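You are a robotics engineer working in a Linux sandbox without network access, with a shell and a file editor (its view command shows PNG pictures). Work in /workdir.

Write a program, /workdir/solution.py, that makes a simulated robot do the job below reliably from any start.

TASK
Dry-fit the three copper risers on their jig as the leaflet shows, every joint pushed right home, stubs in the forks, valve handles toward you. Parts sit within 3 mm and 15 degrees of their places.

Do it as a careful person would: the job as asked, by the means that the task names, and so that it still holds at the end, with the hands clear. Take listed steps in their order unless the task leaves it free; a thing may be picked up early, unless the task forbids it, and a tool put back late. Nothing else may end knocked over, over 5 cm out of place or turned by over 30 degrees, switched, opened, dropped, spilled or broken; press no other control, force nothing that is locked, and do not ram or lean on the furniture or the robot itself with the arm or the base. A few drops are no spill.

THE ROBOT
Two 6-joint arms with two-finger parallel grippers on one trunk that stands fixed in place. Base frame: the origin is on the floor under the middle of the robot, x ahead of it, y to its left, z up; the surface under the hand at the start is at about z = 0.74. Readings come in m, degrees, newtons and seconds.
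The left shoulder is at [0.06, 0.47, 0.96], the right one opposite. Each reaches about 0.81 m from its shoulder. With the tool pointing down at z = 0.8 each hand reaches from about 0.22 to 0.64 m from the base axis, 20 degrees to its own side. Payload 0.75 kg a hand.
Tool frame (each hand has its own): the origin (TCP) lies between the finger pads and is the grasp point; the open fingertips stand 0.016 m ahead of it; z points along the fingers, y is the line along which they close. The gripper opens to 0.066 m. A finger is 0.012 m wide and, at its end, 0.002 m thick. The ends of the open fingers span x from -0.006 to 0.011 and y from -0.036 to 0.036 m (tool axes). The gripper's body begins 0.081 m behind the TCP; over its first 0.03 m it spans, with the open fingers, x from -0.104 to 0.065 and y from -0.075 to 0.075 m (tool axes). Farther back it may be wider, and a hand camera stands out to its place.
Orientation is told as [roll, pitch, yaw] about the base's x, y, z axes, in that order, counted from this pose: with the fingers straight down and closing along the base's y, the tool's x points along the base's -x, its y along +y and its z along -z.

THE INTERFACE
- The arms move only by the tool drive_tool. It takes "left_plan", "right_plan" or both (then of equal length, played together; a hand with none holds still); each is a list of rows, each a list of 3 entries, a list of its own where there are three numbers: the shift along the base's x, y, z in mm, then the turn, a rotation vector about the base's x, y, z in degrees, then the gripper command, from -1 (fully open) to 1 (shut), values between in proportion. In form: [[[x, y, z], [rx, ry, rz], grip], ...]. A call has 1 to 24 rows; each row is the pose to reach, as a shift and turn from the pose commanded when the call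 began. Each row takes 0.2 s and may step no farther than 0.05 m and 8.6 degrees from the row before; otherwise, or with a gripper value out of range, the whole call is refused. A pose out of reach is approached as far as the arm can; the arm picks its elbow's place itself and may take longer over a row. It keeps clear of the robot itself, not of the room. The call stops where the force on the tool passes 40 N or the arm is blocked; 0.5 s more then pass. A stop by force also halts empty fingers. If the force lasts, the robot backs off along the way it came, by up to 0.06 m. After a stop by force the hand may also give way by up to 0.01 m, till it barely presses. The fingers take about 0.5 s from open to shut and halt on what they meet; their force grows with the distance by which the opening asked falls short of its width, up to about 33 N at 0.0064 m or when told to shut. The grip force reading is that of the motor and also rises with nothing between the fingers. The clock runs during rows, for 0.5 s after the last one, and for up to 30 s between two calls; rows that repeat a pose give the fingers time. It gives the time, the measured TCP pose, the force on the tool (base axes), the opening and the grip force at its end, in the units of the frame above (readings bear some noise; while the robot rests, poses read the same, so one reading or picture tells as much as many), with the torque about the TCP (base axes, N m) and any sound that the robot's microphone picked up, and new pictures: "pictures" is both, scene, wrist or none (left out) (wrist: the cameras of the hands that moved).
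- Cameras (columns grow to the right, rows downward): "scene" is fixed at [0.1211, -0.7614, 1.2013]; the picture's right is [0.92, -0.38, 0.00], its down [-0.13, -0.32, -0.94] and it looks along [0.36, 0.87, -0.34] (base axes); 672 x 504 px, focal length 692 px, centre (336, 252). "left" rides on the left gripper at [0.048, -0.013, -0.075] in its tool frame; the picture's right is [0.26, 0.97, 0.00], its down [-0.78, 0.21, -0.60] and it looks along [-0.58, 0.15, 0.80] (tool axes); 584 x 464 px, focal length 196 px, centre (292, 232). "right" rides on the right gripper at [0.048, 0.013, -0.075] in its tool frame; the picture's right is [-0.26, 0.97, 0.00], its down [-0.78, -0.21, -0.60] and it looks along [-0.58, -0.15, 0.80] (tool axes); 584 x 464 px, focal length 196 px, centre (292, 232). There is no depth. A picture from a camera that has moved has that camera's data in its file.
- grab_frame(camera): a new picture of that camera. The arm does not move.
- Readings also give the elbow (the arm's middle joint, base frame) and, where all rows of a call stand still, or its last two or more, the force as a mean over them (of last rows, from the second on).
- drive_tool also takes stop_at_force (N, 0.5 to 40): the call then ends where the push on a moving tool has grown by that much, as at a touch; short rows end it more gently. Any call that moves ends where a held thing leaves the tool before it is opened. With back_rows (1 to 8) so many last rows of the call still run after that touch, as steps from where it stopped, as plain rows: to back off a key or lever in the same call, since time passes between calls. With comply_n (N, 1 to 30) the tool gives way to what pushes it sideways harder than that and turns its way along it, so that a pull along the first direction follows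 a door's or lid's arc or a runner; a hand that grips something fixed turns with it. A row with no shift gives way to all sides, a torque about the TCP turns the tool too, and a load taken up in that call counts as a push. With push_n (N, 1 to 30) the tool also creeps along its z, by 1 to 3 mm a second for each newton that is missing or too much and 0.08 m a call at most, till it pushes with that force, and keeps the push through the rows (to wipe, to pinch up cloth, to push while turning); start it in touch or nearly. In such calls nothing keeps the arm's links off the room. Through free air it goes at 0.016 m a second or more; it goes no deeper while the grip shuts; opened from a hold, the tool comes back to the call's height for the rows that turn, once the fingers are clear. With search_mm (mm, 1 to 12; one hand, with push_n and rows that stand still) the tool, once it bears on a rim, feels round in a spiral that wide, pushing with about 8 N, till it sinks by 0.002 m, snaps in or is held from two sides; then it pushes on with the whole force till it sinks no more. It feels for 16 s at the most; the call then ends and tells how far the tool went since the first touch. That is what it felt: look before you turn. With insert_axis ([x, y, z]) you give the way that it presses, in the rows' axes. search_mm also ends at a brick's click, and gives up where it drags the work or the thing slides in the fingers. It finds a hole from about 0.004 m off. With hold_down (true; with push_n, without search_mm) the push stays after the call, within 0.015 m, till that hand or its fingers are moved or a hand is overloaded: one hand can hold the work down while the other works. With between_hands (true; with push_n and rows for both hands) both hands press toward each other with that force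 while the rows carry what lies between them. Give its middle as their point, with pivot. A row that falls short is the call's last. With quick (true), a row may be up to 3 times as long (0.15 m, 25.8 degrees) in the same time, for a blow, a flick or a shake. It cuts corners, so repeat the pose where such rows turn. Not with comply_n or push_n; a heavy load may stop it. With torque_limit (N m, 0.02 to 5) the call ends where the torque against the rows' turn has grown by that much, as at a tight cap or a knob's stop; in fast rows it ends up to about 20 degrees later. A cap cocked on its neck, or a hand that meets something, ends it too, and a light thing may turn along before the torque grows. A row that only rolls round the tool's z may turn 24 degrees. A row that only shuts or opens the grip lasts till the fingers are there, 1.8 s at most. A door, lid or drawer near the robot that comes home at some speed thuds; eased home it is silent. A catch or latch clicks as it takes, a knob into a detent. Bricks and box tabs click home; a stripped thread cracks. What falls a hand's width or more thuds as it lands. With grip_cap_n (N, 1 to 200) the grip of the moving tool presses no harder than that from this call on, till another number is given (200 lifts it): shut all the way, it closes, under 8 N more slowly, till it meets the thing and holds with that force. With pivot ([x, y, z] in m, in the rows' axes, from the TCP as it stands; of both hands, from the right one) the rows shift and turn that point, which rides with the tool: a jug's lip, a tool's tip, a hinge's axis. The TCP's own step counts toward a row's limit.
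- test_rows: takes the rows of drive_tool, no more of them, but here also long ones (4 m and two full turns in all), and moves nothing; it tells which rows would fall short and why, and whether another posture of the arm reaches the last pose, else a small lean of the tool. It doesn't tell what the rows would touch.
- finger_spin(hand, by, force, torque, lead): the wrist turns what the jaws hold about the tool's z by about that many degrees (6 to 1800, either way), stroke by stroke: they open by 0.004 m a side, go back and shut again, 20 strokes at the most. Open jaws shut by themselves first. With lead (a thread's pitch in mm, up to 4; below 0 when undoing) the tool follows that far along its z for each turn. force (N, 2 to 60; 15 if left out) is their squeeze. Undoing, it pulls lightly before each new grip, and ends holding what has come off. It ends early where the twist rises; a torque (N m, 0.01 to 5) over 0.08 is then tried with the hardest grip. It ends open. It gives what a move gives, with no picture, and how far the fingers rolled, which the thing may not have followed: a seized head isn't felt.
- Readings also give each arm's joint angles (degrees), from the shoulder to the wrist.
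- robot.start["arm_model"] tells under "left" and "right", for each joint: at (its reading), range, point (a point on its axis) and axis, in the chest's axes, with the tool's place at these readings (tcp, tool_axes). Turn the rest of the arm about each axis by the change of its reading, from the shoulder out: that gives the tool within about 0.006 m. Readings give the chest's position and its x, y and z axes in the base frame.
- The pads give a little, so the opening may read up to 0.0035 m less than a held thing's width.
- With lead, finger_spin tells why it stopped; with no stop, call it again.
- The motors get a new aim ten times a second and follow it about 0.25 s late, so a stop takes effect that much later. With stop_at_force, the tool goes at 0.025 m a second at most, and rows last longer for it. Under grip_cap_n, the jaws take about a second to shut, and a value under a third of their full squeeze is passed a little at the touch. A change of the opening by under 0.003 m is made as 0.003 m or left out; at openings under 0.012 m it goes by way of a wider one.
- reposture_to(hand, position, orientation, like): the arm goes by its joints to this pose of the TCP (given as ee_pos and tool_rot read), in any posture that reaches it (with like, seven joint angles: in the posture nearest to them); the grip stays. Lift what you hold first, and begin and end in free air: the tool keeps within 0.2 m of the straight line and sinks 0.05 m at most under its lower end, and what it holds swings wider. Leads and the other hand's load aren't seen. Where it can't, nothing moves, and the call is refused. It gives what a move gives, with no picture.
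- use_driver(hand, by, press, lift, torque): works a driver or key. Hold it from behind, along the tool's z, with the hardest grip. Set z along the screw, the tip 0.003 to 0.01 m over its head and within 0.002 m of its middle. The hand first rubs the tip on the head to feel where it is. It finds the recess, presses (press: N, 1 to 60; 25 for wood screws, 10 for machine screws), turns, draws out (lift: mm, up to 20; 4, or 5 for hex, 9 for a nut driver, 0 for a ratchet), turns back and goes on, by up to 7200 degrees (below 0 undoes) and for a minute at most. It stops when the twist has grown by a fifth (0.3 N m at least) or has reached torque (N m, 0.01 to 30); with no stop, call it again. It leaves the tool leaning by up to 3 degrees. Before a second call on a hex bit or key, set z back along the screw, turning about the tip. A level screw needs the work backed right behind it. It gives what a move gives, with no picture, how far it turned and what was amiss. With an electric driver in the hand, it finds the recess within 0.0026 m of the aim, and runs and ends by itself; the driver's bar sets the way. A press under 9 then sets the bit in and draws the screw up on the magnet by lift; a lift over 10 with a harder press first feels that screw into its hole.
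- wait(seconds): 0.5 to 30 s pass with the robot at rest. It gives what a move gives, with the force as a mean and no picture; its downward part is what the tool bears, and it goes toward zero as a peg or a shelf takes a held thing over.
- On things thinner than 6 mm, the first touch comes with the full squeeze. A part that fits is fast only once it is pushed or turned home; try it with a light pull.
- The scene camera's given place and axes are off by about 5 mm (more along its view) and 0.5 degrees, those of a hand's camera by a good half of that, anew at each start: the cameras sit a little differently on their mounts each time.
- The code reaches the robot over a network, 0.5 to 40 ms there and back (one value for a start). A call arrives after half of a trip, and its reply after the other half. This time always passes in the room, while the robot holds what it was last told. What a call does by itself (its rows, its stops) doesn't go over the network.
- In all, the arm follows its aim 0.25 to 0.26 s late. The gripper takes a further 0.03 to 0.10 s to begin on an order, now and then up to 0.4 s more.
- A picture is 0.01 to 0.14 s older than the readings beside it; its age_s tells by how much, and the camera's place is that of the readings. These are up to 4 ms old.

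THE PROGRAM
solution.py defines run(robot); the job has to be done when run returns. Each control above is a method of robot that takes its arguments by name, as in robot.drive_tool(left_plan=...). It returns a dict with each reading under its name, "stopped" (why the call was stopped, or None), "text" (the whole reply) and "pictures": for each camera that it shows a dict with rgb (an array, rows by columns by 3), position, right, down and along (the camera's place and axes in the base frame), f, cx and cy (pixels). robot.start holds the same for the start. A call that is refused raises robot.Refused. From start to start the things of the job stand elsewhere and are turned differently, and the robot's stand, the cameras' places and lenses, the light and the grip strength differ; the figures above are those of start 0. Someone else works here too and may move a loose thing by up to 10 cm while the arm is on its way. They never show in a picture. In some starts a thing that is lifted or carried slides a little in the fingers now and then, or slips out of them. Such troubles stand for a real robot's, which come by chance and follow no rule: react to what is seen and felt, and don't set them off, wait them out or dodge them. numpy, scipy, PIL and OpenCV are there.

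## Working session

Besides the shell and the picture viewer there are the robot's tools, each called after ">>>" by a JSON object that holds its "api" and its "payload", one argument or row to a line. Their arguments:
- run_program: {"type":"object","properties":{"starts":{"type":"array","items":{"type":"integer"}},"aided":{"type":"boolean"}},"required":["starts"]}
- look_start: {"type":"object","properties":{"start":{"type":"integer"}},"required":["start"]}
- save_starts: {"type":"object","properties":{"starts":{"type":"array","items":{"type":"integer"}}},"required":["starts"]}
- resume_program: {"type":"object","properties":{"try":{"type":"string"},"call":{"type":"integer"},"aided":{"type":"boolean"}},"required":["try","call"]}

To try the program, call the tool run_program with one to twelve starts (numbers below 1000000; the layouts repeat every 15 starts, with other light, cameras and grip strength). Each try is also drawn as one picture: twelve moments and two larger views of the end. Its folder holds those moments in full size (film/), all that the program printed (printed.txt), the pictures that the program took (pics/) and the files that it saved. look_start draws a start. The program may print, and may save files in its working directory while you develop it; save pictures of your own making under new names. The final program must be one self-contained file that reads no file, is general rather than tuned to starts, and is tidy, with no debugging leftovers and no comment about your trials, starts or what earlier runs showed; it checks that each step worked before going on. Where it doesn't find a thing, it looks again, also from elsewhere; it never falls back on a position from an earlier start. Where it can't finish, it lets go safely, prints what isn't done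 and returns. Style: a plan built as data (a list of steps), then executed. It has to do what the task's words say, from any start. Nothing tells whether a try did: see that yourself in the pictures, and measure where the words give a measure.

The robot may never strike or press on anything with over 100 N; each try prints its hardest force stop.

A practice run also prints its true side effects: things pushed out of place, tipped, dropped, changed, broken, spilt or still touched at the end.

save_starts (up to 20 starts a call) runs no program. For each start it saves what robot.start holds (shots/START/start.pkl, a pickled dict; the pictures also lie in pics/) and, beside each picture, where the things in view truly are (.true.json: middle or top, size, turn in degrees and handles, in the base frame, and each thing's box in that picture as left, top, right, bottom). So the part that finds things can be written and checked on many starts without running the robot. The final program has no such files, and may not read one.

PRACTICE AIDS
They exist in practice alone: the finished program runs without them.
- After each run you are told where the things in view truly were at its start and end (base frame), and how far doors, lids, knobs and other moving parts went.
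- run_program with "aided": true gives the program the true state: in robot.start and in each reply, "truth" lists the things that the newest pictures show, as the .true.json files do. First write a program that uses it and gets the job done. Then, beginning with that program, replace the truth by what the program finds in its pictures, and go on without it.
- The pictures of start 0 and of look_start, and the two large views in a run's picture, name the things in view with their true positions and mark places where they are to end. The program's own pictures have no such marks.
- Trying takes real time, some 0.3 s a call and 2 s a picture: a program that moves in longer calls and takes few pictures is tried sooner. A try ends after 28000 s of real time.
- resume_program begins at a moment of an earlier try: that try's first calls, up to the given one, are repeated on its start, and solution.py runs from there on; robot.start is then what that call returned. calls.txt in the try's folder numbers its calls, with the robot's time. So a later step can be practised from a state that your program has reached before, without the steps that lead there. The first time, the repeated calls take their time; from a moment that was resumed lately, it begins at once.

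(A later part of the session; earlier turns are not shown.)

```bash
cd /workdir && cat dev/trial.py; cat build.py; cat tmp/el.py; cat tmp/lt.py
```

```text
from rig import *
import glob,copy,resource
TN={'medium cut':'medium tube','long cut':'long tube','short cut':'short tube','tee':'tee','elbow':'elbow','end cap':'cap','red-':'red valve','blue-':'blue valve','arrester':'arrester'}
def kind_of(t): return next((v for k,v in TN.items() if k in t['name']),t['name'])
def fact(t): c=np.array(t['centre'])*1e3; return f"{kind_of(t)[:4]}({c[0]:.0f},{c[1]:.0f},{c[2]:.0f} t{t['tilt']} y{t['yaw']:.0f})"
def facts(j,riser):
    p=j.places[riser,'flange'][:3,3]
    return ' '.join(fact(t) for t in sorted(j.robot.seen,key=lambda t:t['centre'][2]) if abs(t['centre'][1]-p[1])<.025 and abs(t['centre'][0]-p[0]+.05)<.09 and t['centre'][2]>.785)
def near(j,p):
    T=[t for t in j.robot.seen if kind_of(t)==p.name]
    return fact(min(T,key=lambda t:norm(np.array(t['centre'])-p.middle))) if T else ''
def off(j,key):
    p=j.mounted[key]; P=j.places[key]; d=(p.middle-apply(P,p.shape.middle))/MM; w=twist_between(P,p.T)[3:]/DEG
    return f"{key[1][:4]}[{d[0]:.1f} {d[1]:.1f} {d[2]:.1f}|{w[0]:.0f} {w[1]:.0f} {w[2]:.0f}]"
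def wrap(name,before=None,after=None):
    f=getattr(Job,name)
    def g(j,*a,**k):
        if before: before(j,*a,**k)
        r=f(j,*a,**k)
        if after: after(j,r,*a,**k)
        return r
    setattr(Job,name,g)
LAST={}
_fit=sol.fit
def fit(views,things,loose,*a,**k):
    who=sys._getframe(1).f_code.co_name
    if who in('measure','sights','fault'):
        s=LAST['spy']; V=[copy.copy(v) for v in views]
        for v in V: v.rgb=cv2.imencode('.png',v.rgb,[cv2.IMWRITE_PNG_COMPRESSION,1])[1]; v.arm=None
        os.makedirs('fits',exist_ok=True); dump((V,things,loose,a,k,s.seen),f'fits/{s.n:04d}_{who}.pkl')
    r=_fit(views,things,loose,*a,**k); LAST.update(views=views,things=list(things)+[t for t in loose if t not in things],shares=r); return r
sol.fit=fit
def snap(j,tag,P,size=150):
    V=LAST['views']; sheet([crop(v,LAST['things'],P,size,3) for v in V[:4]],min(len(V),4),f'{j.robot.n:04d}_{tag}.jpg')
def sh(): return ' '.join(f'{x:.2f}' for x in LAST['shares'].values())
def m_after(j,seat,arm,step,pose,doubt):
    part=arm.held; b=(apply(arm.bias,part.T[:3,3])-part.T[:3,3])/MM
    x=None if seat is None else (inv(frame(swing(Z,seat[:3,2]),seat[:3,3]))@part.T)
    G=part.shape.grasps.tool[arm.grasp]; s=twist_between(inv(G),arm.grip)
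    j.robot.say('  meas',None if x is None else f'{(x[:3,3]/MM).round(1)} tilt {angle_between(x[:3,2],Z)/DEG:.0f}',sh(),'bias',b.round(1),'slip',(s[:3]/MM).round(1),(s[3:]/DEG).round(),off(j,(step.riser,step.base)),facts(j,step.riser))
    T=part.T; part.T=inv(arm.bias)@T; snap(j,'m',pose[:3,3]); part.T=T
wrap('measure',after=m_after)
wrap('advance',after=lambda j,r,arm,seat,out,force,radii=():j.robot.say(f'     push to {out/MM:.1f} {force}N -> {r/MM:.1f} aside {apart(arm.held.T,seat)[1]/MM:.1f}',j.robot.last[arm.name+'_wrist_force']))
wrap('hover',after=lambda j,r,arm,seat,out,lift=0:j.robot.say('     hover',(np.array(apart(arm.held.T,shift(lift*Z)@seat))/MM).round(1)))
wrap('take',before=lambda j,part,m:j.robot.say('take',told(j,part,m)),after=lambda j,r,part,m:j.robot.say('  width',m.arm.width))
def s_before(j,arm,part): LAST['was']=part.T
def s_after(j,r,arm,part):
    d=twist_between(LAST['was'],part.T); j.robot.say('  sight',r,sh(),(d[:3]/MM).round(1),(d[3:]/DEG).round(),(part.middle/MM).round(1),near(j,part)); snap(j,'s',part.middle,200)
wrap('sights',s_before,s_after)
wrap('set_down',after=lambda j,r,arm,v:j.robot.say('  set down'))
wrap('recover',before=lambda j,t:j.robot.say('RECOVER',t,t and [f.name for f in traceback.extract_tb(t.__traceback__) if f.name!='g']),after=lambda j,r,t:checkpoint(j,f'recovered, missing {j.missing()}'))
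def w_after(j,r,arm,step,visit,spent=()):
    w=j.other(arm).camera()[:3,3]-visit.pose[:3,3]; w0=apply(visit.tool,EYE)-visit.pose[:3,3]
    j.robot.say(f'  watch d{norm(w)/MM:.0f} axis{angle_between(w,visit.pose[:3,2])/DEG:.0f} own{angle_between(w,w0)/DEG:.0f}')
wrap('watch',after=w_after)
def g_after(j,r,step,views):
    p,b=j.mounted[step.key],j.mounted[step.below]
    j.robot.say('  fault',r,sh(),off(j,step.below),off(j,step.key),f'rel {apart(p.T,b.T@outlet(step.base,step.part))[0]/MM:.1f}',facts(j,step.riser)); snap(j,'g',p.middle,220)
wrap('fault',after=g_after)
def checkpoint(j,tag): dump(j,f'cp{j.robot.n:04d}.pkl'); j.robot.say('==',tag,f'clock {j.robot.last["clock"]:.0f} cpu {time.process_time():.0f} mem {resource.getrusage(0).ru_maxrss//1000}')
for a in ('mount','refit','review'): wrap(a,after=lambda j,r,step,a=a:checkpoint(j,f'{a} {step.riser} {step.part} -> {[t[0] for t in r]}'))
wrap('survey',after=lambda j,r:checkpoint(j,f'survey jig {j.jig.T[:3,3]/MM} missing {j.missing()}'))
wrap('search',after=lambda j,r,*a,**k:j.robot.say('search done, missing',j.missing(),[f'{p.name[:4]}{(p.middle/MM).round().astype(int).tolist()}' for p in j.loose]))
def finish(j,agenda):
    undone=j.work(agenda); j.leave(); undone=[' '.join(map(str,t)) for t in undone]; j.robot.say('UNDONE',undone); print('undone',len(undone),undone[:3])
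def rest_of(j): return [t for t in AGENDA[2:] if t[0]!='mount' or t[1].key not in j.mounted]
def trial(robot,body,cp=None):
    s=LAST['spy']=Spy(robot)
    if cp: j=load(cp,s); s.n=int(cp[-8:-4]); j.__dict__.setdefault('confirmed',[])
    else: j=Job(s)
    try: body(j)
    except Exception: s.say(traceback.format_exc()); checkpoint(j,'crash')
    finally: s.close()
import glob,sys
s=''.join(open(f).read() for f in sorted(glob.glob('/workdir/src/[a-z]_*.py')))
open('/workdir/dev/sol.py','w').write(s)
if 'final' in sys.argv: open('/workdir/solution.py','w').write(s)
"trace the return riser's truth"
import sys,pickle,re,numpy as np
for run in sys.argv[1:]:
    log=pickle.load(open(f'/workdir/runs/{run}/log.pkl','rb')); L=open(f'/workdir/runs/{run}/exp.txt').read().split('\n')
    jig=[float(x) for x in re.search(r'jig \[ *([-\d.]+) +([-\d.]+)',[l for l in L if 'survey jig' in l][0]).groups()]
    x0=round((jig[0]-545)/50)*50+545; y0=round(jig[1]/50)*50-80
    says={}
    for l in L:
        if l[:1]=='[' and 'hover' not in l: says[int(l[1:l.index(' ')])]=re.sub(' +',' ',l.split('] ',1)[1].split(' bias')[0].split(' medi(')[0].split(' clock')[0])[:70]
    lo=[int(l[1:l.index(' ')])-8 for l in L if 'return long tube ->' in l]; last=None; print(run); on=False
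    for n,(name,k,r) in enumerate(log,1):
        if n<min(lo) or not r.get('truth'): continue
        out=''; 
        for t in sorted(r['truth'],key=lambda t:-t['centre'][0]):
            c=np.array(t['centre'])*1e3-(x0,y0,845)
            if abs(c[1])<30 and -55<c[2]<30 and c[0]>-125:
                nm=[k for k in('medi','elbow','long','cap') if k in t['name']]
                if nm: out+=f" {nm[0][0]}({c[0]:.0f},{c[1]:.0f},{c[2]:.0f} t{t['tilt']})"
        if out.count('(')>=2 and 'e(' in out and out!=last: print(' ',n,f"{r.get('clock',0):.0f}",list(k)[0][:1],out.ljust(80),says.get(n,'')); last=out
"truth during the level joins: lt.py run riser part"
import sys,pickle,re,numpy as np
def show(run,riser,part,brief=False):
    log=pickle.load(open(f'/workdir/runs/{run}/log.pkl','rb')); L=open(f'/workdir/runs/{run}/exp.txt').read().split('\n')
    jig=[float(x) for x in re.search(r'jig \[ *([-\d.]+) +([-\d.]+)',[l for l in L if 'survey jig' in l][0]).groups()]
    x0=round((jig[0]-545)/50)*50+545; y0=round(jig[1]/50)*50+{'hot':80,'cold':0,'return':-80}[riser]
    ends=[i for i,l in enumerate(L) if re.search(f'== (mount|refit) {riser} {part}',l)]
    for e in ends:
        s=max(i for i in range(e) if '  watch' in L[i] and ('width' in L[i-1] or '==' in L[i-1])); print(run,riser,part,[l for l in L[:s] if '] take' in l][-1].split('] ',1)[1])
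        for l in L[s:e]:
            n=int(l[1:l.index(' ')]); txt=l.split('] ',1)[1].strip()
            if 'hover' in txt and brief: continue
            r=next(x[2] for x in log[n-1::-1] if x[2].get('truth')); out=''
            for t in sorted(r['truth'],key=lambda t:-t['centre'][0]):
                c=np.array(t['centre'])*1e3-(x0,y0,845)
                if abs(c[1])<30 and c[2]>-55 and c[2]<30 and c[0]>-140:
                    nm=[k for k in('medi','tee','elbow','long','cap') if k in t['name']]
                    if nm: out+=f" {nm[0][0]}({c[0]:.0f},{c[1]:.0f},{c[2]:.0f} t{t['tilt']} y{t['yaw']:.0f})"
            print('  ',n,re.sub(r' +',' ',txt.split(' bias')[0].split(' medi(')[0])[:58].ljust(58),out)
if __name__=='__main__':
    for run in sys.argv[3:]:
        for riser in sys.argv[1].split(','): show(run,riser,sys.argv[2],True)
```

```bash
cd /workdir && ls runs | tail -12; cat dev/rig.py | head -80; python3 tmp/el.py 040_start5 2>/dev/null | cut -c1-190 | head -60
```

```text
034_start0
035_start0
036_start0
037_start0
038_start0
039_start0
040_start10
040_start13
040_start2
040_start3
040_start5
040_start8
import pickle,sys,time,traceback,os
import numpy as np, cv2
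import sol
from sol import *
np.set_printoptions(suppress=True,linewidth=220,precision=2)
SHAPES={**KINDS,**{k:v for k,v in vars(sol).items() if isinstance(v,Shape)},**{f'n{i}':v for i,v in enumerate(NEIGHBOURS)},'f0':FINGERS[0],'f1':FINGERS[1]}
NAMES={id(v):k for k,v in SHAPES.items()}
def dump(o,f):
    class P(pickle.Pickler):
        def persistent_id(s,x): return 'robot' if isinstance(x,Spy) else NAMES.get(id(x))
    with open(f,'wb') as h: P(h).dump(o)
def load(f,robot=None):
    class U(pickle.Unpickler):
        def persistent_load(s,k): return robot if k=='robot' else SHAPES.get(k,PLINTH)
    with open(f,'rb') as h: o=U(h).load()
    for x in (o if isinstance(o,tuple) else [o]):
        if isinstance(x,Body): x.robot=robot
    return o
def _state(v): return {k:x for k,x in v.__dict__.items() if k not in('tones','unscreened','colours')}
Thing.landmark=property(lambda t:t.name in('jig','flange'),lambda t,v:None)
View.__getstate__=_state
class Spy:
    "logs every call"
    def __init__(s,robot):
        s.robot=robot; s.Refused=robot.Refused; s.start=robot.start; s.t0=time.time()
        s.n=0; s.last=s.start; s.seen=s.start.get('truth',[]); s.out=open('exp.txt','w'); s.log=[]
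    def __getattr__(s,name):
        def call(**k):
            r=getattr(s.robot,name)(**k); s.n+=1; s.seen=r.get('truth') or s.seen
            s.log.append((name,k,{a:b for a,b in r.items() if a!='pictures'}))
            if 'left_ee_pos' in r: s.last=r
            snd=[l for l in r['text'].split('\n') if any(w in l for w in ('sound','click','thud','heard','stopped','reach','left the'))]
            if snd: s.say('   !!',snd)
            return r
        return call
    def say(s,*a): print(f'[{s.n} {time.time()-s.t0:.0f}s]',*a,file=s.out,flush=True)
    def truth(s,name,p):
        T=[t for t in s.seen if name in t['name']]
        if not T: return None
        t=min(T,key=lambda t:np.linalg.norm(np.array(t['centre'])-p)); return t['centre'],t['tilt'],t['yaw']
    def save(s,o,name): dump(o,f'{name}.pkl'); s.say('checkpoint',name)
    def close(s): pickle.dump(s.log,open('log.pkl','wb')); s.out.close()
def draw(v,things,scale=2,col=(0,255,255)):
    im=cv2.resize(v.rgb[...,::-1],None,fx=scale,fy=scale,interpolation=cv2.INTER_CUBIC)
    for t in things:
        e=(t.landmark or isinstance(t.shape,Kind)) and v.edges(t,things,1,1.5*MM)
        if e:
            for u in ((v.pixels(e[0])+.5)*scale).astype(int): im[u[1],u[0]]=col
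    return im
def crop(v,things,P,size=130,scale=4):
    u=np.clip(v.pixels(P).astype(int)-size//2,0,[584-size,464-size])*scale
    return draw(v,things,scale)[u[1]:u[1]+size*scale,u[0]:u[0]+size*scale]
def sheet(ims,cols,out='/workdir/tmp/m.png',scale=1):
    ims=list(ims)
    while len(ims)%cols: ims.append(np.zeros_like(ims[0]))
    cv2.imwrite(out,cv2.resize(np.vstack([np.hstack(ims[i:i+cols]) for i in range(0,len(ims),cols)]),None,fx=scale,fy=scale,interpolation=cv2.INTER_AREA))
def full(v,things,scale=1.3):
    im=cv2.resize(v.rgb[...,::-1],None,fx=scale,fy=scale,interpolation=cv2.INTER_CUBIC)
    for t in things:
        e=(t.landmark or isinstance(t.shape,Kind)) and v.edges(t,things,1,2.5*MM)
        if e:
            for u in ((v.pixels(e[0])+.5)*scale).astype(int): im[u[1]:u[1]+2,u[0]:u[0]+2]=(255,255,0) if t.landmark else (255,0,255)
    return im
def rel(j,p): return (apply(inv(j.jig.T),p)/MM).round().astype(int).tolist()
def tool(T):
    z=T[:3,2]; az=np.arctan2(z[1],z[0]); tilt=np.arccos(-z[2]); R=leaning(az,tilt,0).T@T[:3,:3]
    return f"az{az/DEG:.0f}/t{tilt/DEG:.0f}/r{np.arctan2(R[1,0],R[0,0])/DEG:.0f}"
def told(j,part,m):
    g=part.shape.grasps[m.grasp]; v=m.visits[-1]
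    return f"{part.name}@{rel(j,part.middle)[:2]} {m.arm.name[0].upper()} c{m.cost:.1f} hold{(g.middle/MM).round().astype(int).tolist()} d{norm(g.middle-g.tool[:3,3])/MM:.0f} "+' > '.join(tool(v.tool) for v in m.visits)+(f' STAGE{rel(j,apply(v.pose,part.shape.middle))}' if len(v.way)<=2 else '')+''.join(f' BLOCK {b.name}' for v in m.visits for b in v.blockers)
040_start5
  499 1094 r  m(2,0,-47 t4) e(-5,-1,-9 t93) l(-58,1,2 t91)                                     push to -4.0 4N -> -5.4 aside 1.9 [-5.9, 1.2, 4.3]
  500 1097 r  m(0,0,-48 t1) e(-9,0,-9 t92) l(-62,1,3 t92)                                     
  503 1098 r  m(0,0,-48 t1) e(-8,0,-9 t92) l(-62,1,3 t92)                                     
  504 1100 r  m(0,0,-48 t1) e(-9,0,-8 t89) l(-63,1,-1 t88)                                    
  637 1348 r  m(0,0,-48 t1) e(-9,0,-8 t89) l(-63,1,-1 t88) c(-123,2,-1 t94)                   
  638 1349 r  m(0,0,-48 t1) e(-9,0,-8 t89) l(-63,1,-1 t88) c(-124,2,-2 t94)                   
  639 1351 r  m(1,-1,-47 t2) e(-8,-1,-8 t90) l(-61,1,-1 t87) c(-116,3,-3 t94)                  push to 7.7 0.5N -> 11.2 aside 1.8 [-6.3, -6.8, 3.1]
  642 1354 r  m(1,0,-47 t2) e(-8,-1,-8 t90) l(-61,1,-1 t87) c(-105,3,-3 t92)                   push to -2.0 2N -> 0.7 aside 2.1 [-7.5, -5.0, 2.4]
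  643 1357 r  m(1,0,-47 t3) e(-6,-1,-8 t92) l(-59,1,1 t89) c(-100,3,0 t92)                     push to -4.0 4N -> -3.8 aside 3.0 [-5.6, -1.2, 0.9]
  644 1360 r  m(0,0,-48 t1) e(-9,-1,-9 t90) l(-62,1,0 t89) c(-104,2,-1 t91)                   
  646 0 c  m(0,0,-48 t1) e(-9,-1,-9 t90) l(-62,0,0 t89) c(-103,2,-1 t91)                    meas [ 0. 0. -1.2] tilt 3 0.66 0.53
  647 1362 r  m(0,-1,-48 t1) e(-9,-1,-9 t90) l(-62,0,0 t90) c(-103,1,0 t91)                   
  648 1362 r  m(0,-1,-48 t1) e(-9,-1,-9 t90) l(-62,0,-1 t88) c(-103,1,-2 t92)                 
```

```bash
cd /workdir && cat dev/ed.py && python3 tmp/lt.py cold,hot,return 'long tube' 040_start10 040_start3 2>/dev/null | cut -c1-170 | head -110
```

```text
def sub(p,*pairs):
    p='/workdir/'+p; s=open(p).read()
    for a,b in zip(pairs[::2],pairs[1::2]):
        assert a in s,(p,a); s=s.replace(a,b)
    open(p,'w').write(s)
def between(p,a,b,new):
    p='/workdir/'+p; s=open(p).read(); i=s.index(a); k=s.index(b,i) if b else len(s)
    open(p,'w').write(s[:i]+new+s[k:])
040_start10 cold long tube take long tube@[73, -162] R c8.1 hold[0, 0, 61] d12 az86/t30/r-180 > az11/t30/r-168
   299 watch d116 axis87 own70                                     m(0,0,-45 t0 y2) t(-8,0,0 t180 y89) l(-78,0,23 t90 y89)
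   301 meas [22.6 -0.3 19.5] tilt 2 0.63 0.75                      m(0,0,-45 t0 y2) t(-8,0,0 t180 y89) l(-78,0,23 t90 y89)
   305 meas [ 0.6 0.6 15.8] tilt 1 0.66 0.78                       m(0,0,-45 t0 y2) t(-8,0,0 t180 y89) l(-75,0,2 t92 y107)
   306 push to 6.7 0.5N -> 9.9 aside 1.1 [-6.6, -7.3, 1.9]         m(1,0,-44 t2 y2) t(-6,0,0 t179 y90) l(-69,1,0 t90 y91)
   308 meas [-0.6 -0.2 10.6] tilt 2 0.49 0.77                      m(1,0,-44 t2 y2) t(-6,0,0 t179 y90) l(-69,1,0 t90 y91)
   312 meas [ 0.6 1.8 17. ] tilt 4 0.63 0.71                       m(0,0,-45 t0 y2) t(-8,0,0 t180 y92) l(-76,1,2 t91 y99)
   314 push to 6.7 0.5N -> 7.2 aside 1.0 [-4.5, -5.1, -0.9]        m(1,0,-44 t2 y2) t(-5,-1,1 t177 y94) l(-66,2,3 t92 y100)
   316 meas [ 1.2 -0.8 9.8] tilt 3 0.46 0.70                       m(1,0,-44 t2 y2) t(-5,-1,1 t177 y93) l(-66,2,3 t92 y100)
   317 push to -2.0 2N -> 5.3 aside 2.1 [-5.8, -1.3, 1.5]          m(2,0,-44 t4 y2) t(-3,-2,1 t176 y91) l(-64,2,2 t90 y84)
   318 push to -4.0 4N -> 3.4 aside 2.7 [-6.5, 0.6, 2.1]           m(2,-1,-44 t5 y2) t(-1,-2,1 t174 y89) l(-62,2,2 t89 y80)
   321 meas [ 1. -0.3 7.2] tilt 3 0.34 0.68                        m(2,-1,-44 t4 y3) t(-3,-2,2 t174 y90) l(-63,2,3 t90 y86)
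   322 push to -2.0 2N -> 4.2 aside 1.6 [-6.4, -2.2, 1.0]          m(2,0,-44 t4 y4) t(-2,-2,1 t174 y90) l(-63,2,2 t88 y77)
   323 push to -4.0 4N -> 3.2 aside 2.0 [-12.2, -9.9, -0.4]        m(2,0,-44 t5 y4) t(-1,-2,1 t173 y89) l(-62,2,2 t88 y77)
   326 meas [ 3.7 -0.9 5.1] tilt 5 0.37 0.64                       m(2,-1,-44 t4 y5) t(-2,-2,1 t174 y89) l(-63,2,2 t88 y75)
   330 meas [-0.5 -0.1 17. ] tilt 2 0.69 0.76                      m(0,0,-45 t0 y6) t(-8,0,0 t180 y91) l(-76,2,2 t92 y97)
   331 push to 6.7 0.5N -> 7.8 aside 2.7 [-3.9, -2.6, -0.5]        m(1,0,-44 t2 y6) t(-4,0,1 t175 y92) l(-67,1,5 t92 y98)
   332 watch d131 axis84 own85                                     m(1,0,-44 t2 y6) t(-4,0,1 t175 y91) l(-67,1,5 t92 y98)
   334 meas [ 2.8 -1.2 7.4] tilt 2 0.44 0.67                       m(1,0,-44 t2 y6) t(-4,0,1 t175 y91) l(-67,1,5 t92 y98)
   335 push to -2.0 2N -> 4.5 aside 3.1 [-8.5, -5.7, 3.1]          m(1,0,-44 t3 y7) t(-4,0,1 t178 y91) l(-64,1,0 t89 y83)
   336 push to -4.0 4N -> 3.2 aside 4.2 [-4.0, 5.2, 8.4]           m(2,0,-44 t4 y7) t(-3,0,1 t179 y91) l(-63,1,-1 t88 y78)
   339 meas [-0.7 0.8 7.8] tilt 2 0.54 0.59                        m(1,0,-44 t3 y7) t(-4,0,1 t178 y91) l(-64,1,1 t89 y82)
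   340 push to -2.0 2N -> 3.0 aside 2.5 [-4.3, -1.6, -1.9]         m(2,0,-44 t4 y7) t(-3,0,2 t175 y91) l(-62,2,4 t92 y96)
   341 push to -4.0 4N -> 2.6 aside 4.8 [-11.6, -7.9, 2.8]         m(2,0,-44 t5 y7) t(-3,-1,1 t178 y91) l(-62,1,0 t88 y80)
   344 meas [0.1 1.8 7.7] tilt 2 0.46 0.54                         m(1,0,-44 t3 y7) t(-4,0,1 t177 y91) l(-64,1,1 t89 y84)
   345 push to -2.0 2N -> 3.0 aside 1.0 [5.3, 10.5, -0.4]          m(2,0,-44 t4 y7) t(-3,0,1 t176 y91) l(-62,1,3 t91 y91)
   346 push to -4.0 4N -> 1.5 aside 2.4 [-6.6, -2.9, -1.2]         m(2,0,-44 t5 y7) t(-1,0,1 t174 y91) l(-61,1,5 t93 y100)
   349 meas [-1.6 -0.5 -0.3] tilt 2 0.52 0.61                      m(1,0,-44 t1 y7) t(-7,0,0 t179 y89) l(-58,1,0 t90 y86)
   354 fault None 0.64 0.71 tee[1.2 -1.0 -0.4|1 -0 0] long[0.9 0.  m(0,0,-44 t1 y7) t(-7,-1,0 t179 y89) l(-59,0,0 t89 y85)
040_start10 hot long tube take long tube@[-159, 31] L c5.3 hold[0, 0, 54] d12 az20/t20/r-180 > az0/t20/r-180
   380 watch d138 axis96 own69                                     m(0,0,-45 t0 y-15) t(-8,0,0 t0 y-90) l(-77,1,24 t90 y90)
   382 meas [24.5 0.5 18.2] tilt 3 0.69 0.70                       m(0,0,-45 t0 y-15) t(-8,0,0 t0 y-90) l(-77,1,24 t90 y90)
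   389 meas [-0.1 -0.6 16.3] tilt 0 0.70 0.75                      m(0,0,-45 t0 y-15) t(-8,0,0 t0 y-90) l(-76,-1,2 t92 y99)
   390 push to 6.7 0.5N -> 9.0 aside 0.9 [-3.3, 0.9, 0.3]          m(1,0,-44 t2 y-15) t(-5,0,0 t2 y-90) l(-69,-1,2 t92 y99)
   392 meas [ 0.1 0. 10.7] tilt 1 0.60 0.74                        m(1,0,-44 t2 y-15) t(-5,0,0 t2 y-90) l(-69,-1,2 t92 y99)
   395 meas [-0.2 0. 16.3] tilt 1 0.70 0.75                        m(0,0,-45 t0 y-16) t(-8,0,0 t0 y-92) l(-76,-1,2 t92 y100)
   396 push to 6.7 0.5N -> 9.0 aside 0.8 [-2.2, 0.0, 1.5]          m(1,0,-44 t2 y-15) t(-6,0,0 t1 y-91) l(-68,-1,2 t92 y102)
   398 meas [ 0.1 -0.2 10.2] tilt 1 0.65 0.74                      m(1,0,-44 t2 y-15) t(-6,0,0 t1 y-91) l(-68,-1,2 t92 y102)
   399 push to -2.0 2N -> 2.6 aside 1.3 [-8.9, 4.8, 4.5]           m(1,0,-44 t3 y-15) t(-4,0,1 t2 y-90) l(-62,-1,1 t90 y89)
   400 push to -4.0 4N -> 1.4 aside 2.5 [-9.7, 3.0, 5.9]           m(2,0,-44 t4 y-15) t(-3,0,1 t2 y-90) l(-61,-1,0 t89 y85)
   403 meas [ 0.2 -0.6 5.2] tilt 2 0.58 0.59                       m(1,0,-44 t2 y-15) t(-5,0,1 t2 y-90) l(-63,-1,0 t89 y87)
   404 push to -2.0 2N -> 0.8 aside 1.6 [-1.7, -2.3, -1.0]         m(2,0,-44 t4 y-15) t(-3,1,1 t4 y-89) l(-61,-1,2 t91 y99)
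   405 push to -4.0 4N -> -0.9 aside 1.2 [-10.4, 5.5, 4.3]         m(2,0,-44 t4 y-14) t(-3,1,1 t4 y-89) l(-59,-1,2 t91 y98)
   408 meas [ 0.8 -1.4 3.1] tilt 3 0.50 0.62                       m(1,1,-44 t2 y-15) t(-6,2,1 t2 y-89) l(-62,-1,2 t91 y97)
   409 push to -2.0 2N -> -2.9 aside 1.5 [-2.4, 0.3, -0.3]         m(1,0,-44 t2 y-14) t(-5,1,1 t3 y-88) l(-57,-1,2 t92 y102)
   410 push to -4.0 4N -> -4.8 aside 1.9 [-3.6, -1.3, 2.8]         m(2,0,-44 t4 y-14) t(-3,1,1 t3 y-88) l(-55,-1,3 t92 y103)
   413 meas [ 1.1 -0.9 0.5] tilt 2 0.67 0.71                       m(0,1,-44 t2 y-14) t(-7,2,0 t2 y-88) l(-59,-1,2 t92 y103)
   418 fault None 0.61 0.70 tee[0.5 0.1 -0.5|-1 0 -1] long[0.3 -0  m(0,0,-44 t1 y-14) t(-7,1,0 t1 y-89) l(-59,-1,0 t89 y89)
040_start10 return long tube take long tube@[-146, -52] R c4.9 hold[0, 0, 54] d12 az-18/t20/r180 > az0/t20/r-180
   500 watch d131 axis103 own72                                    m(0,0,-48 t0 y161) e(-10,0,-10 t90 y90) l(-81,1,24 t90 y89)
   502 meas [22.9 0.4 18.5] tilt 2 0.59 0.71                       m(0,0,-48 t0 y161) e(-10,0,-10 t90 y90) l(-81,1,24 t90 y89)
   507 meas [ 0.9 0.3 17. ] tilt 2 0.59 0.72                       m(0,0,-48 t0 y161) e(-10,0,-10 t90 y90) l(-80,0,3 t88 y87)
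   508 push to 6.7 0.5N -> 6.4 aside 0.9 [-0.2, 0.8, -1.5]         m(0,0,-48 t0 y161) e(-9,-1,-9 t91 y91) l(-69,0,2 t87 y83)
   510 meas [-0.1 -0.4 6.9] tilt 1 0.57 0.75                       m(0,0,-48 t0 y161) e(-9,-1,-9 t91 y91) l(-69,0,2 t87 y83)
   511 push to -2.0 2N -> -3.1 aside 1.2 [-7.5, -6.5, 0.0]         m(1,0,-48 t2 y161) e(-7,-1,-9 t93 y89) l(-60,0,2 t88 y84)
   512 push to -4.0 4N -> -5.6 aside 2.4 [-11.5, -6.3, 0.5]        m(2,0,-47 t4 y161) e(-5,0,-9 t94 y89) l(-58,1,4 t87 y82)
   515 meas [ 1.1 0.6 -0.7] tilt 1 0.49 0.73                       m(1,0,-48 t1 y161) e(-8,0,-9 t92 y89) l(-61,1,3 t87 y83)
   520 fault None 0.63 0.75 elbo[-0.2 0.2 -0.0|-0 1 -1] long[-0.6  m(0,0,-48 t0 y161) e(-10,0,-9 t90 y89) l(-64,1,0 t91 y91)
040_start3 cold long tube take long tube@[-103, -190] R c7.0 hold[0, 0, 61] d12 az90/t20/r-180 > az1/t20/r-180
   272 watch d144 axis77 own80                                     m(0,0,-45 t0 y131) t(-8,0,0 t180 y90) l(-77,-2,23 t90 y-94)
   274 meas [23. -1.8 18.5] tilt 2 0.65 0.73                       m(0,0,-45 t0 y131) t(-8,0,0 t180 y90) l(-77,-2,23 t90 y-94)
   280 meas [ 0.7 0.1 18.3] tilt 0 0.63 0.69                       m(0,0,-45 t0 y131) t(-8,0,0 t180 y90) l(-78,1,2 t92 y-113)
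   281 push to 6.7 0.5N -> 6.3 aside 1.3 [-4.0, -4.2, -1.6]        m(1,0,-44 t1 y130) t(-6,0,1 t177 y91) l(-66,0,3 t92 y-145)
   283 meas [0. 0.9 8. ] tilt 2 0.59 0.69                          m(1,0,-44 t1 y130) t(-6,0,1 t177 y91) l(-66,0,3 t92 y-146)
   284 push to -2.0 2N -> -2.6 aside 1.8 [-3.3, -2.4, 1.0]         m(1,0,-44 t2 y131) t(-5,-1,1 t177 y90) l(-57,0,3 t91 y-147)
   285 push to -4.0 4N -> -4.1 aside 1.2 [-9.6, -5.7, 2.1]         m(2,0,-44 t4 y130) t(-4,-1,1 t177 y89) l(-56,0,2 t91 y-154)
   288 meas [-0.3 0.4 -0.4] tilt 0 0.62 0.69                       m(1,0,-44 t2 y131) t(-6,0,0 t178 y89) l(-57,1,2 t91 y-107)
   293 fault None 0.62 0.69 tee[0.8 -0.4 -0.6|0 2 2] long[1.0 0.6  m(0,0,-44 t1 y131) t(-7,0,0 t179 y89) l(-59,1,0 t89 y-82)
040_start3 hot long tube take long tube@[-30, -195] R c9.0 hold[0, 0, 61] d12 az95/t19/r180 > az31/t23/r-148
   306 watch d95 axis76 own75                                      m(0,0,-45 t0 y-4) t(-8,0,0 t0 y-90) l(-76,1,25 t89 y86)
   308 meas [25.5 -0.1 17.6] tilt 3 0.65 0.73                      m(0,0,-45 t0 y-4) t(-8,0,0 t0 y-90) l(-76,1,25 t89 y86)
   314 meas [ 0.5 0.6 18.4] tilt 1 0.66 0.74                       m(0,0,-45 t0 y-4) t(-8,0,0 t0 y-90) l(-78,1,2 t92 y104)
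   315 push to 6.7 0.5N -> 5.6 aside 0.5 [-3.3, -2.4, 1.6]         m(1,0,-44 t1 y-4) t(-6,0,0 t1 y-88) l(-65,1,2 t92 y101)
   317 meas [0.3 0.7 6.3] tilt 1 0.58 0.74                         m(1,0,-44 t1 y-4) t(-6,0,0 t1 y-88) l(-65,1,2 t92 y101)
   318 push to -2.0 2N -> 2.2 aside 1.5 [-5.0, -1.5, 5.0]          m(1,0,-44 t3 y-4) t(-4,0,1 t3 y-89) l(-62,1,2 t91 y91)
   319 push to -4.0 4N -> 2.0 aside 4.3 [-13.9, -11.1, 0.7]        m(2,0,-44 t4 y-4) t(-4,-1,1 t1 y-90) l(-62,1,0 t89 y81)
   322 meas [-0.5 0.4 4. ] tilt 2 0.48 0.59                        m(1,0,-44 t2 y-4) t(-6,0,1 t1 y-89) l(-64,1,0 t89 y82)
   323 push to -2.0 2N -> 1.3 aside 0.7 [4.4, 8.0, -1.3]           m(1,0,-44 t3 y-4) t(-4,0,1 t3 y-90) l(-62,1,2 t91 y93)
   324 push to -4.0 4N -> -1.6 aside 4.3 [-8.6, -6.6, -4.2]        m(2,0,-44 t4 y-4) t(-2,0,1 t6 y-91) l(-59,2,6 t94 y106)
   327 meas [ 2.3 -1.1 -0. ] tilt 1 0.48 0.68                      m(0,0,-44 t1 y-3) t(-7,-1,1 t2 y-91) l(-59,0,3 t93 y105)
   332 fault None 0.60 0.74 tee[0.4 -0.2 -0.2|1 0 0] long[-0.2 0.  m(0,0,-44 t1 y-3) t(-8,-1,0 t1 y-90) l(-60,0,0 t89 y86)
040_start3 return long tube take long tube@[69, -220] R c5.7 hold[0, 0, 54] d12 az77/t0/r-180 > az160/t0/r-20
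   348 watch d165 axis50 own78                                     m(0,0,-48 t0 y106) e(-10,0,-10 t90 y91) l(-79,-1,27 t90 y80)
   350 meas [27.3 -1.8 17.2] tilt 4 0.70 0.80                      m(0,0,-48 t0 y106) e(-10,0,-10 t90 y91) l(-79,-1,27 t90 y80)
   356 meas [ 0.2 -0.3 16.9] tilt 0 0.72 0.77                      m(0,0,-48 t0 y106) e(-10,0,-10 t90 y91) l(-80,2,2 t92 y143)
   357 push to 6.7 0.5N -> 8.4 aside 0.2 [-5.1, -2.8, 2.4]         m(1,0,-48 t2 y106) e(-7,0,-9 t91 y91) l(-71,2,1 t91 y101)
   359 meas [ 0.1 -0.1 10.7] tilt 1 0.43 0.72                      m(1,0,-48 t2 y106) e(-7,0,-9 t91 y91) l(-71,2,1 t91 y101)
   362 meas [ 0.2 0.7 15.3] tilt 2 0.70 0.76                       m(0,0,-48 t0 y106) e(-10,0,-10 t90 y93) l(-78,2,1 t91 y118)
   363 push to 6.7 0.5N -> 9.3 aside 0.7 [-6.5, -3.5, 3.3]         m(1,0,-48 t2 y106) e(-7,0,-9 t90 y91) l(-72,3,2 t92 y106)
   365 meas [-0.8 -0.6 11.2] tilt 2 0.45 0.65                      m(1,0,-48 t2 y106) e(-7,0,-9 t90 y91) l(-72,3,2 t92 y106)
   368 meas [ 0.3 0.2 16.1] tilt 0 0.73 0.78                       m(0,0,-48 t0 y106) e(-10,0,-10 t90 y92) l(-79,3,2 t92 y138)
   369 push to 6.7 0.5N -> 9.5 aside 0.8 [-6.5, -3.2, 2.2]         m(1,0,-47 t2 y106) e(-7,0,-9 t91 y91) l(-72,3,1 t92 y109)
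   371 meas [-1. -0.7 11.2] tilt 2 0.46 0.66                       m(1,0,-47 t2 y106) e(-7,0,-9 t91 y91) l(-72,3,1 t92 y108)
   373 watch d203 axis18 own68                                     m(0,0,-48 t0 y106) e(-10,0,-10 t90 y94) l(-80,2,3 t92 y129)
   375 meas [ 0.8 -0.8 17. ] tilt 0 0.66 0.67                      m(0,0,-48 t0 y106) e(-10,0,-10 t90 y94) l(-80,2,3 t92 y129)
   376 push to 6.7 0.5N -> 8.8 aside 0.7 [-0.6, -0.4, 3.6]         m(1,0,-47 t3 y105) e(-7,0,-9 t91 y92) l(-72,3,1 t91 y96)
   378 meas [-0.9 -0.7 11.2] tilt 3 0.56 0.67                      m(1,0,-47 t3 y105) e(-7,0,-9 t91 y92) l(-72,3,1 t91 y95)
   381 meas [ 1.2 -1. 17.4] tilt 1 0.75 0.70                       m(0,0,-48 t0 y105) e(-10,0,-10 t90 y92) l(-80,2,3 t91 y120)
   383 push to 6.7 0.5N -> 9.4 aside 0.5 [-6.8, -4.7, 0.5]         m(1,0,-48 t2 y105) e(-8,0,-9 t91 y92) l(-72,2,1 t91 y101)
   385 meas [-0.5 -0.7 11.2] tilt 2 0.61 0.63                      m(1,0,-48 t2 y105) e(-8,0,-9 t91 y92) l(-72,2,1 t91 y101)
   388 meas [ 0.6 0. 15.2] tilt 1 0.74 0.64                        m(0,0,-48 t0 y105) e(-10,0,-10 t90 y92) l(-78,2,2 t92 y130)
   389 push to 6.7 0.5N -> 9.9 aside 1.0 [-9.0, -5.8, 1.7]         m(1,0,-48 t2 y105) e(-8,0,-9 t90 y92) l(-73,2,1 t92 y108)
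   391 meas [-1. -0.9 11.6] tilt 3 0.56 0.64                       m(1,0,-48 t2 y105) e(-8,0,-9 t90 y92) l(-73,2,1 t92 y108)
   394 meas [ 0.6 -1.5 17.5] tilt 3 0.74 0.66                      m(0,0,-48 t0 y105) e(-10,0,-10 t90 y92) l(-80,2,2 t92 y128)
   396 push to 6.7 0.5N -> 7.9 aside 0.6 [0.9, 2.1, 2.2]           m(1,0,-47 t3 y104) e(-7,1,-9 t92 y91) l(-71,1,1 t90 y92)
```

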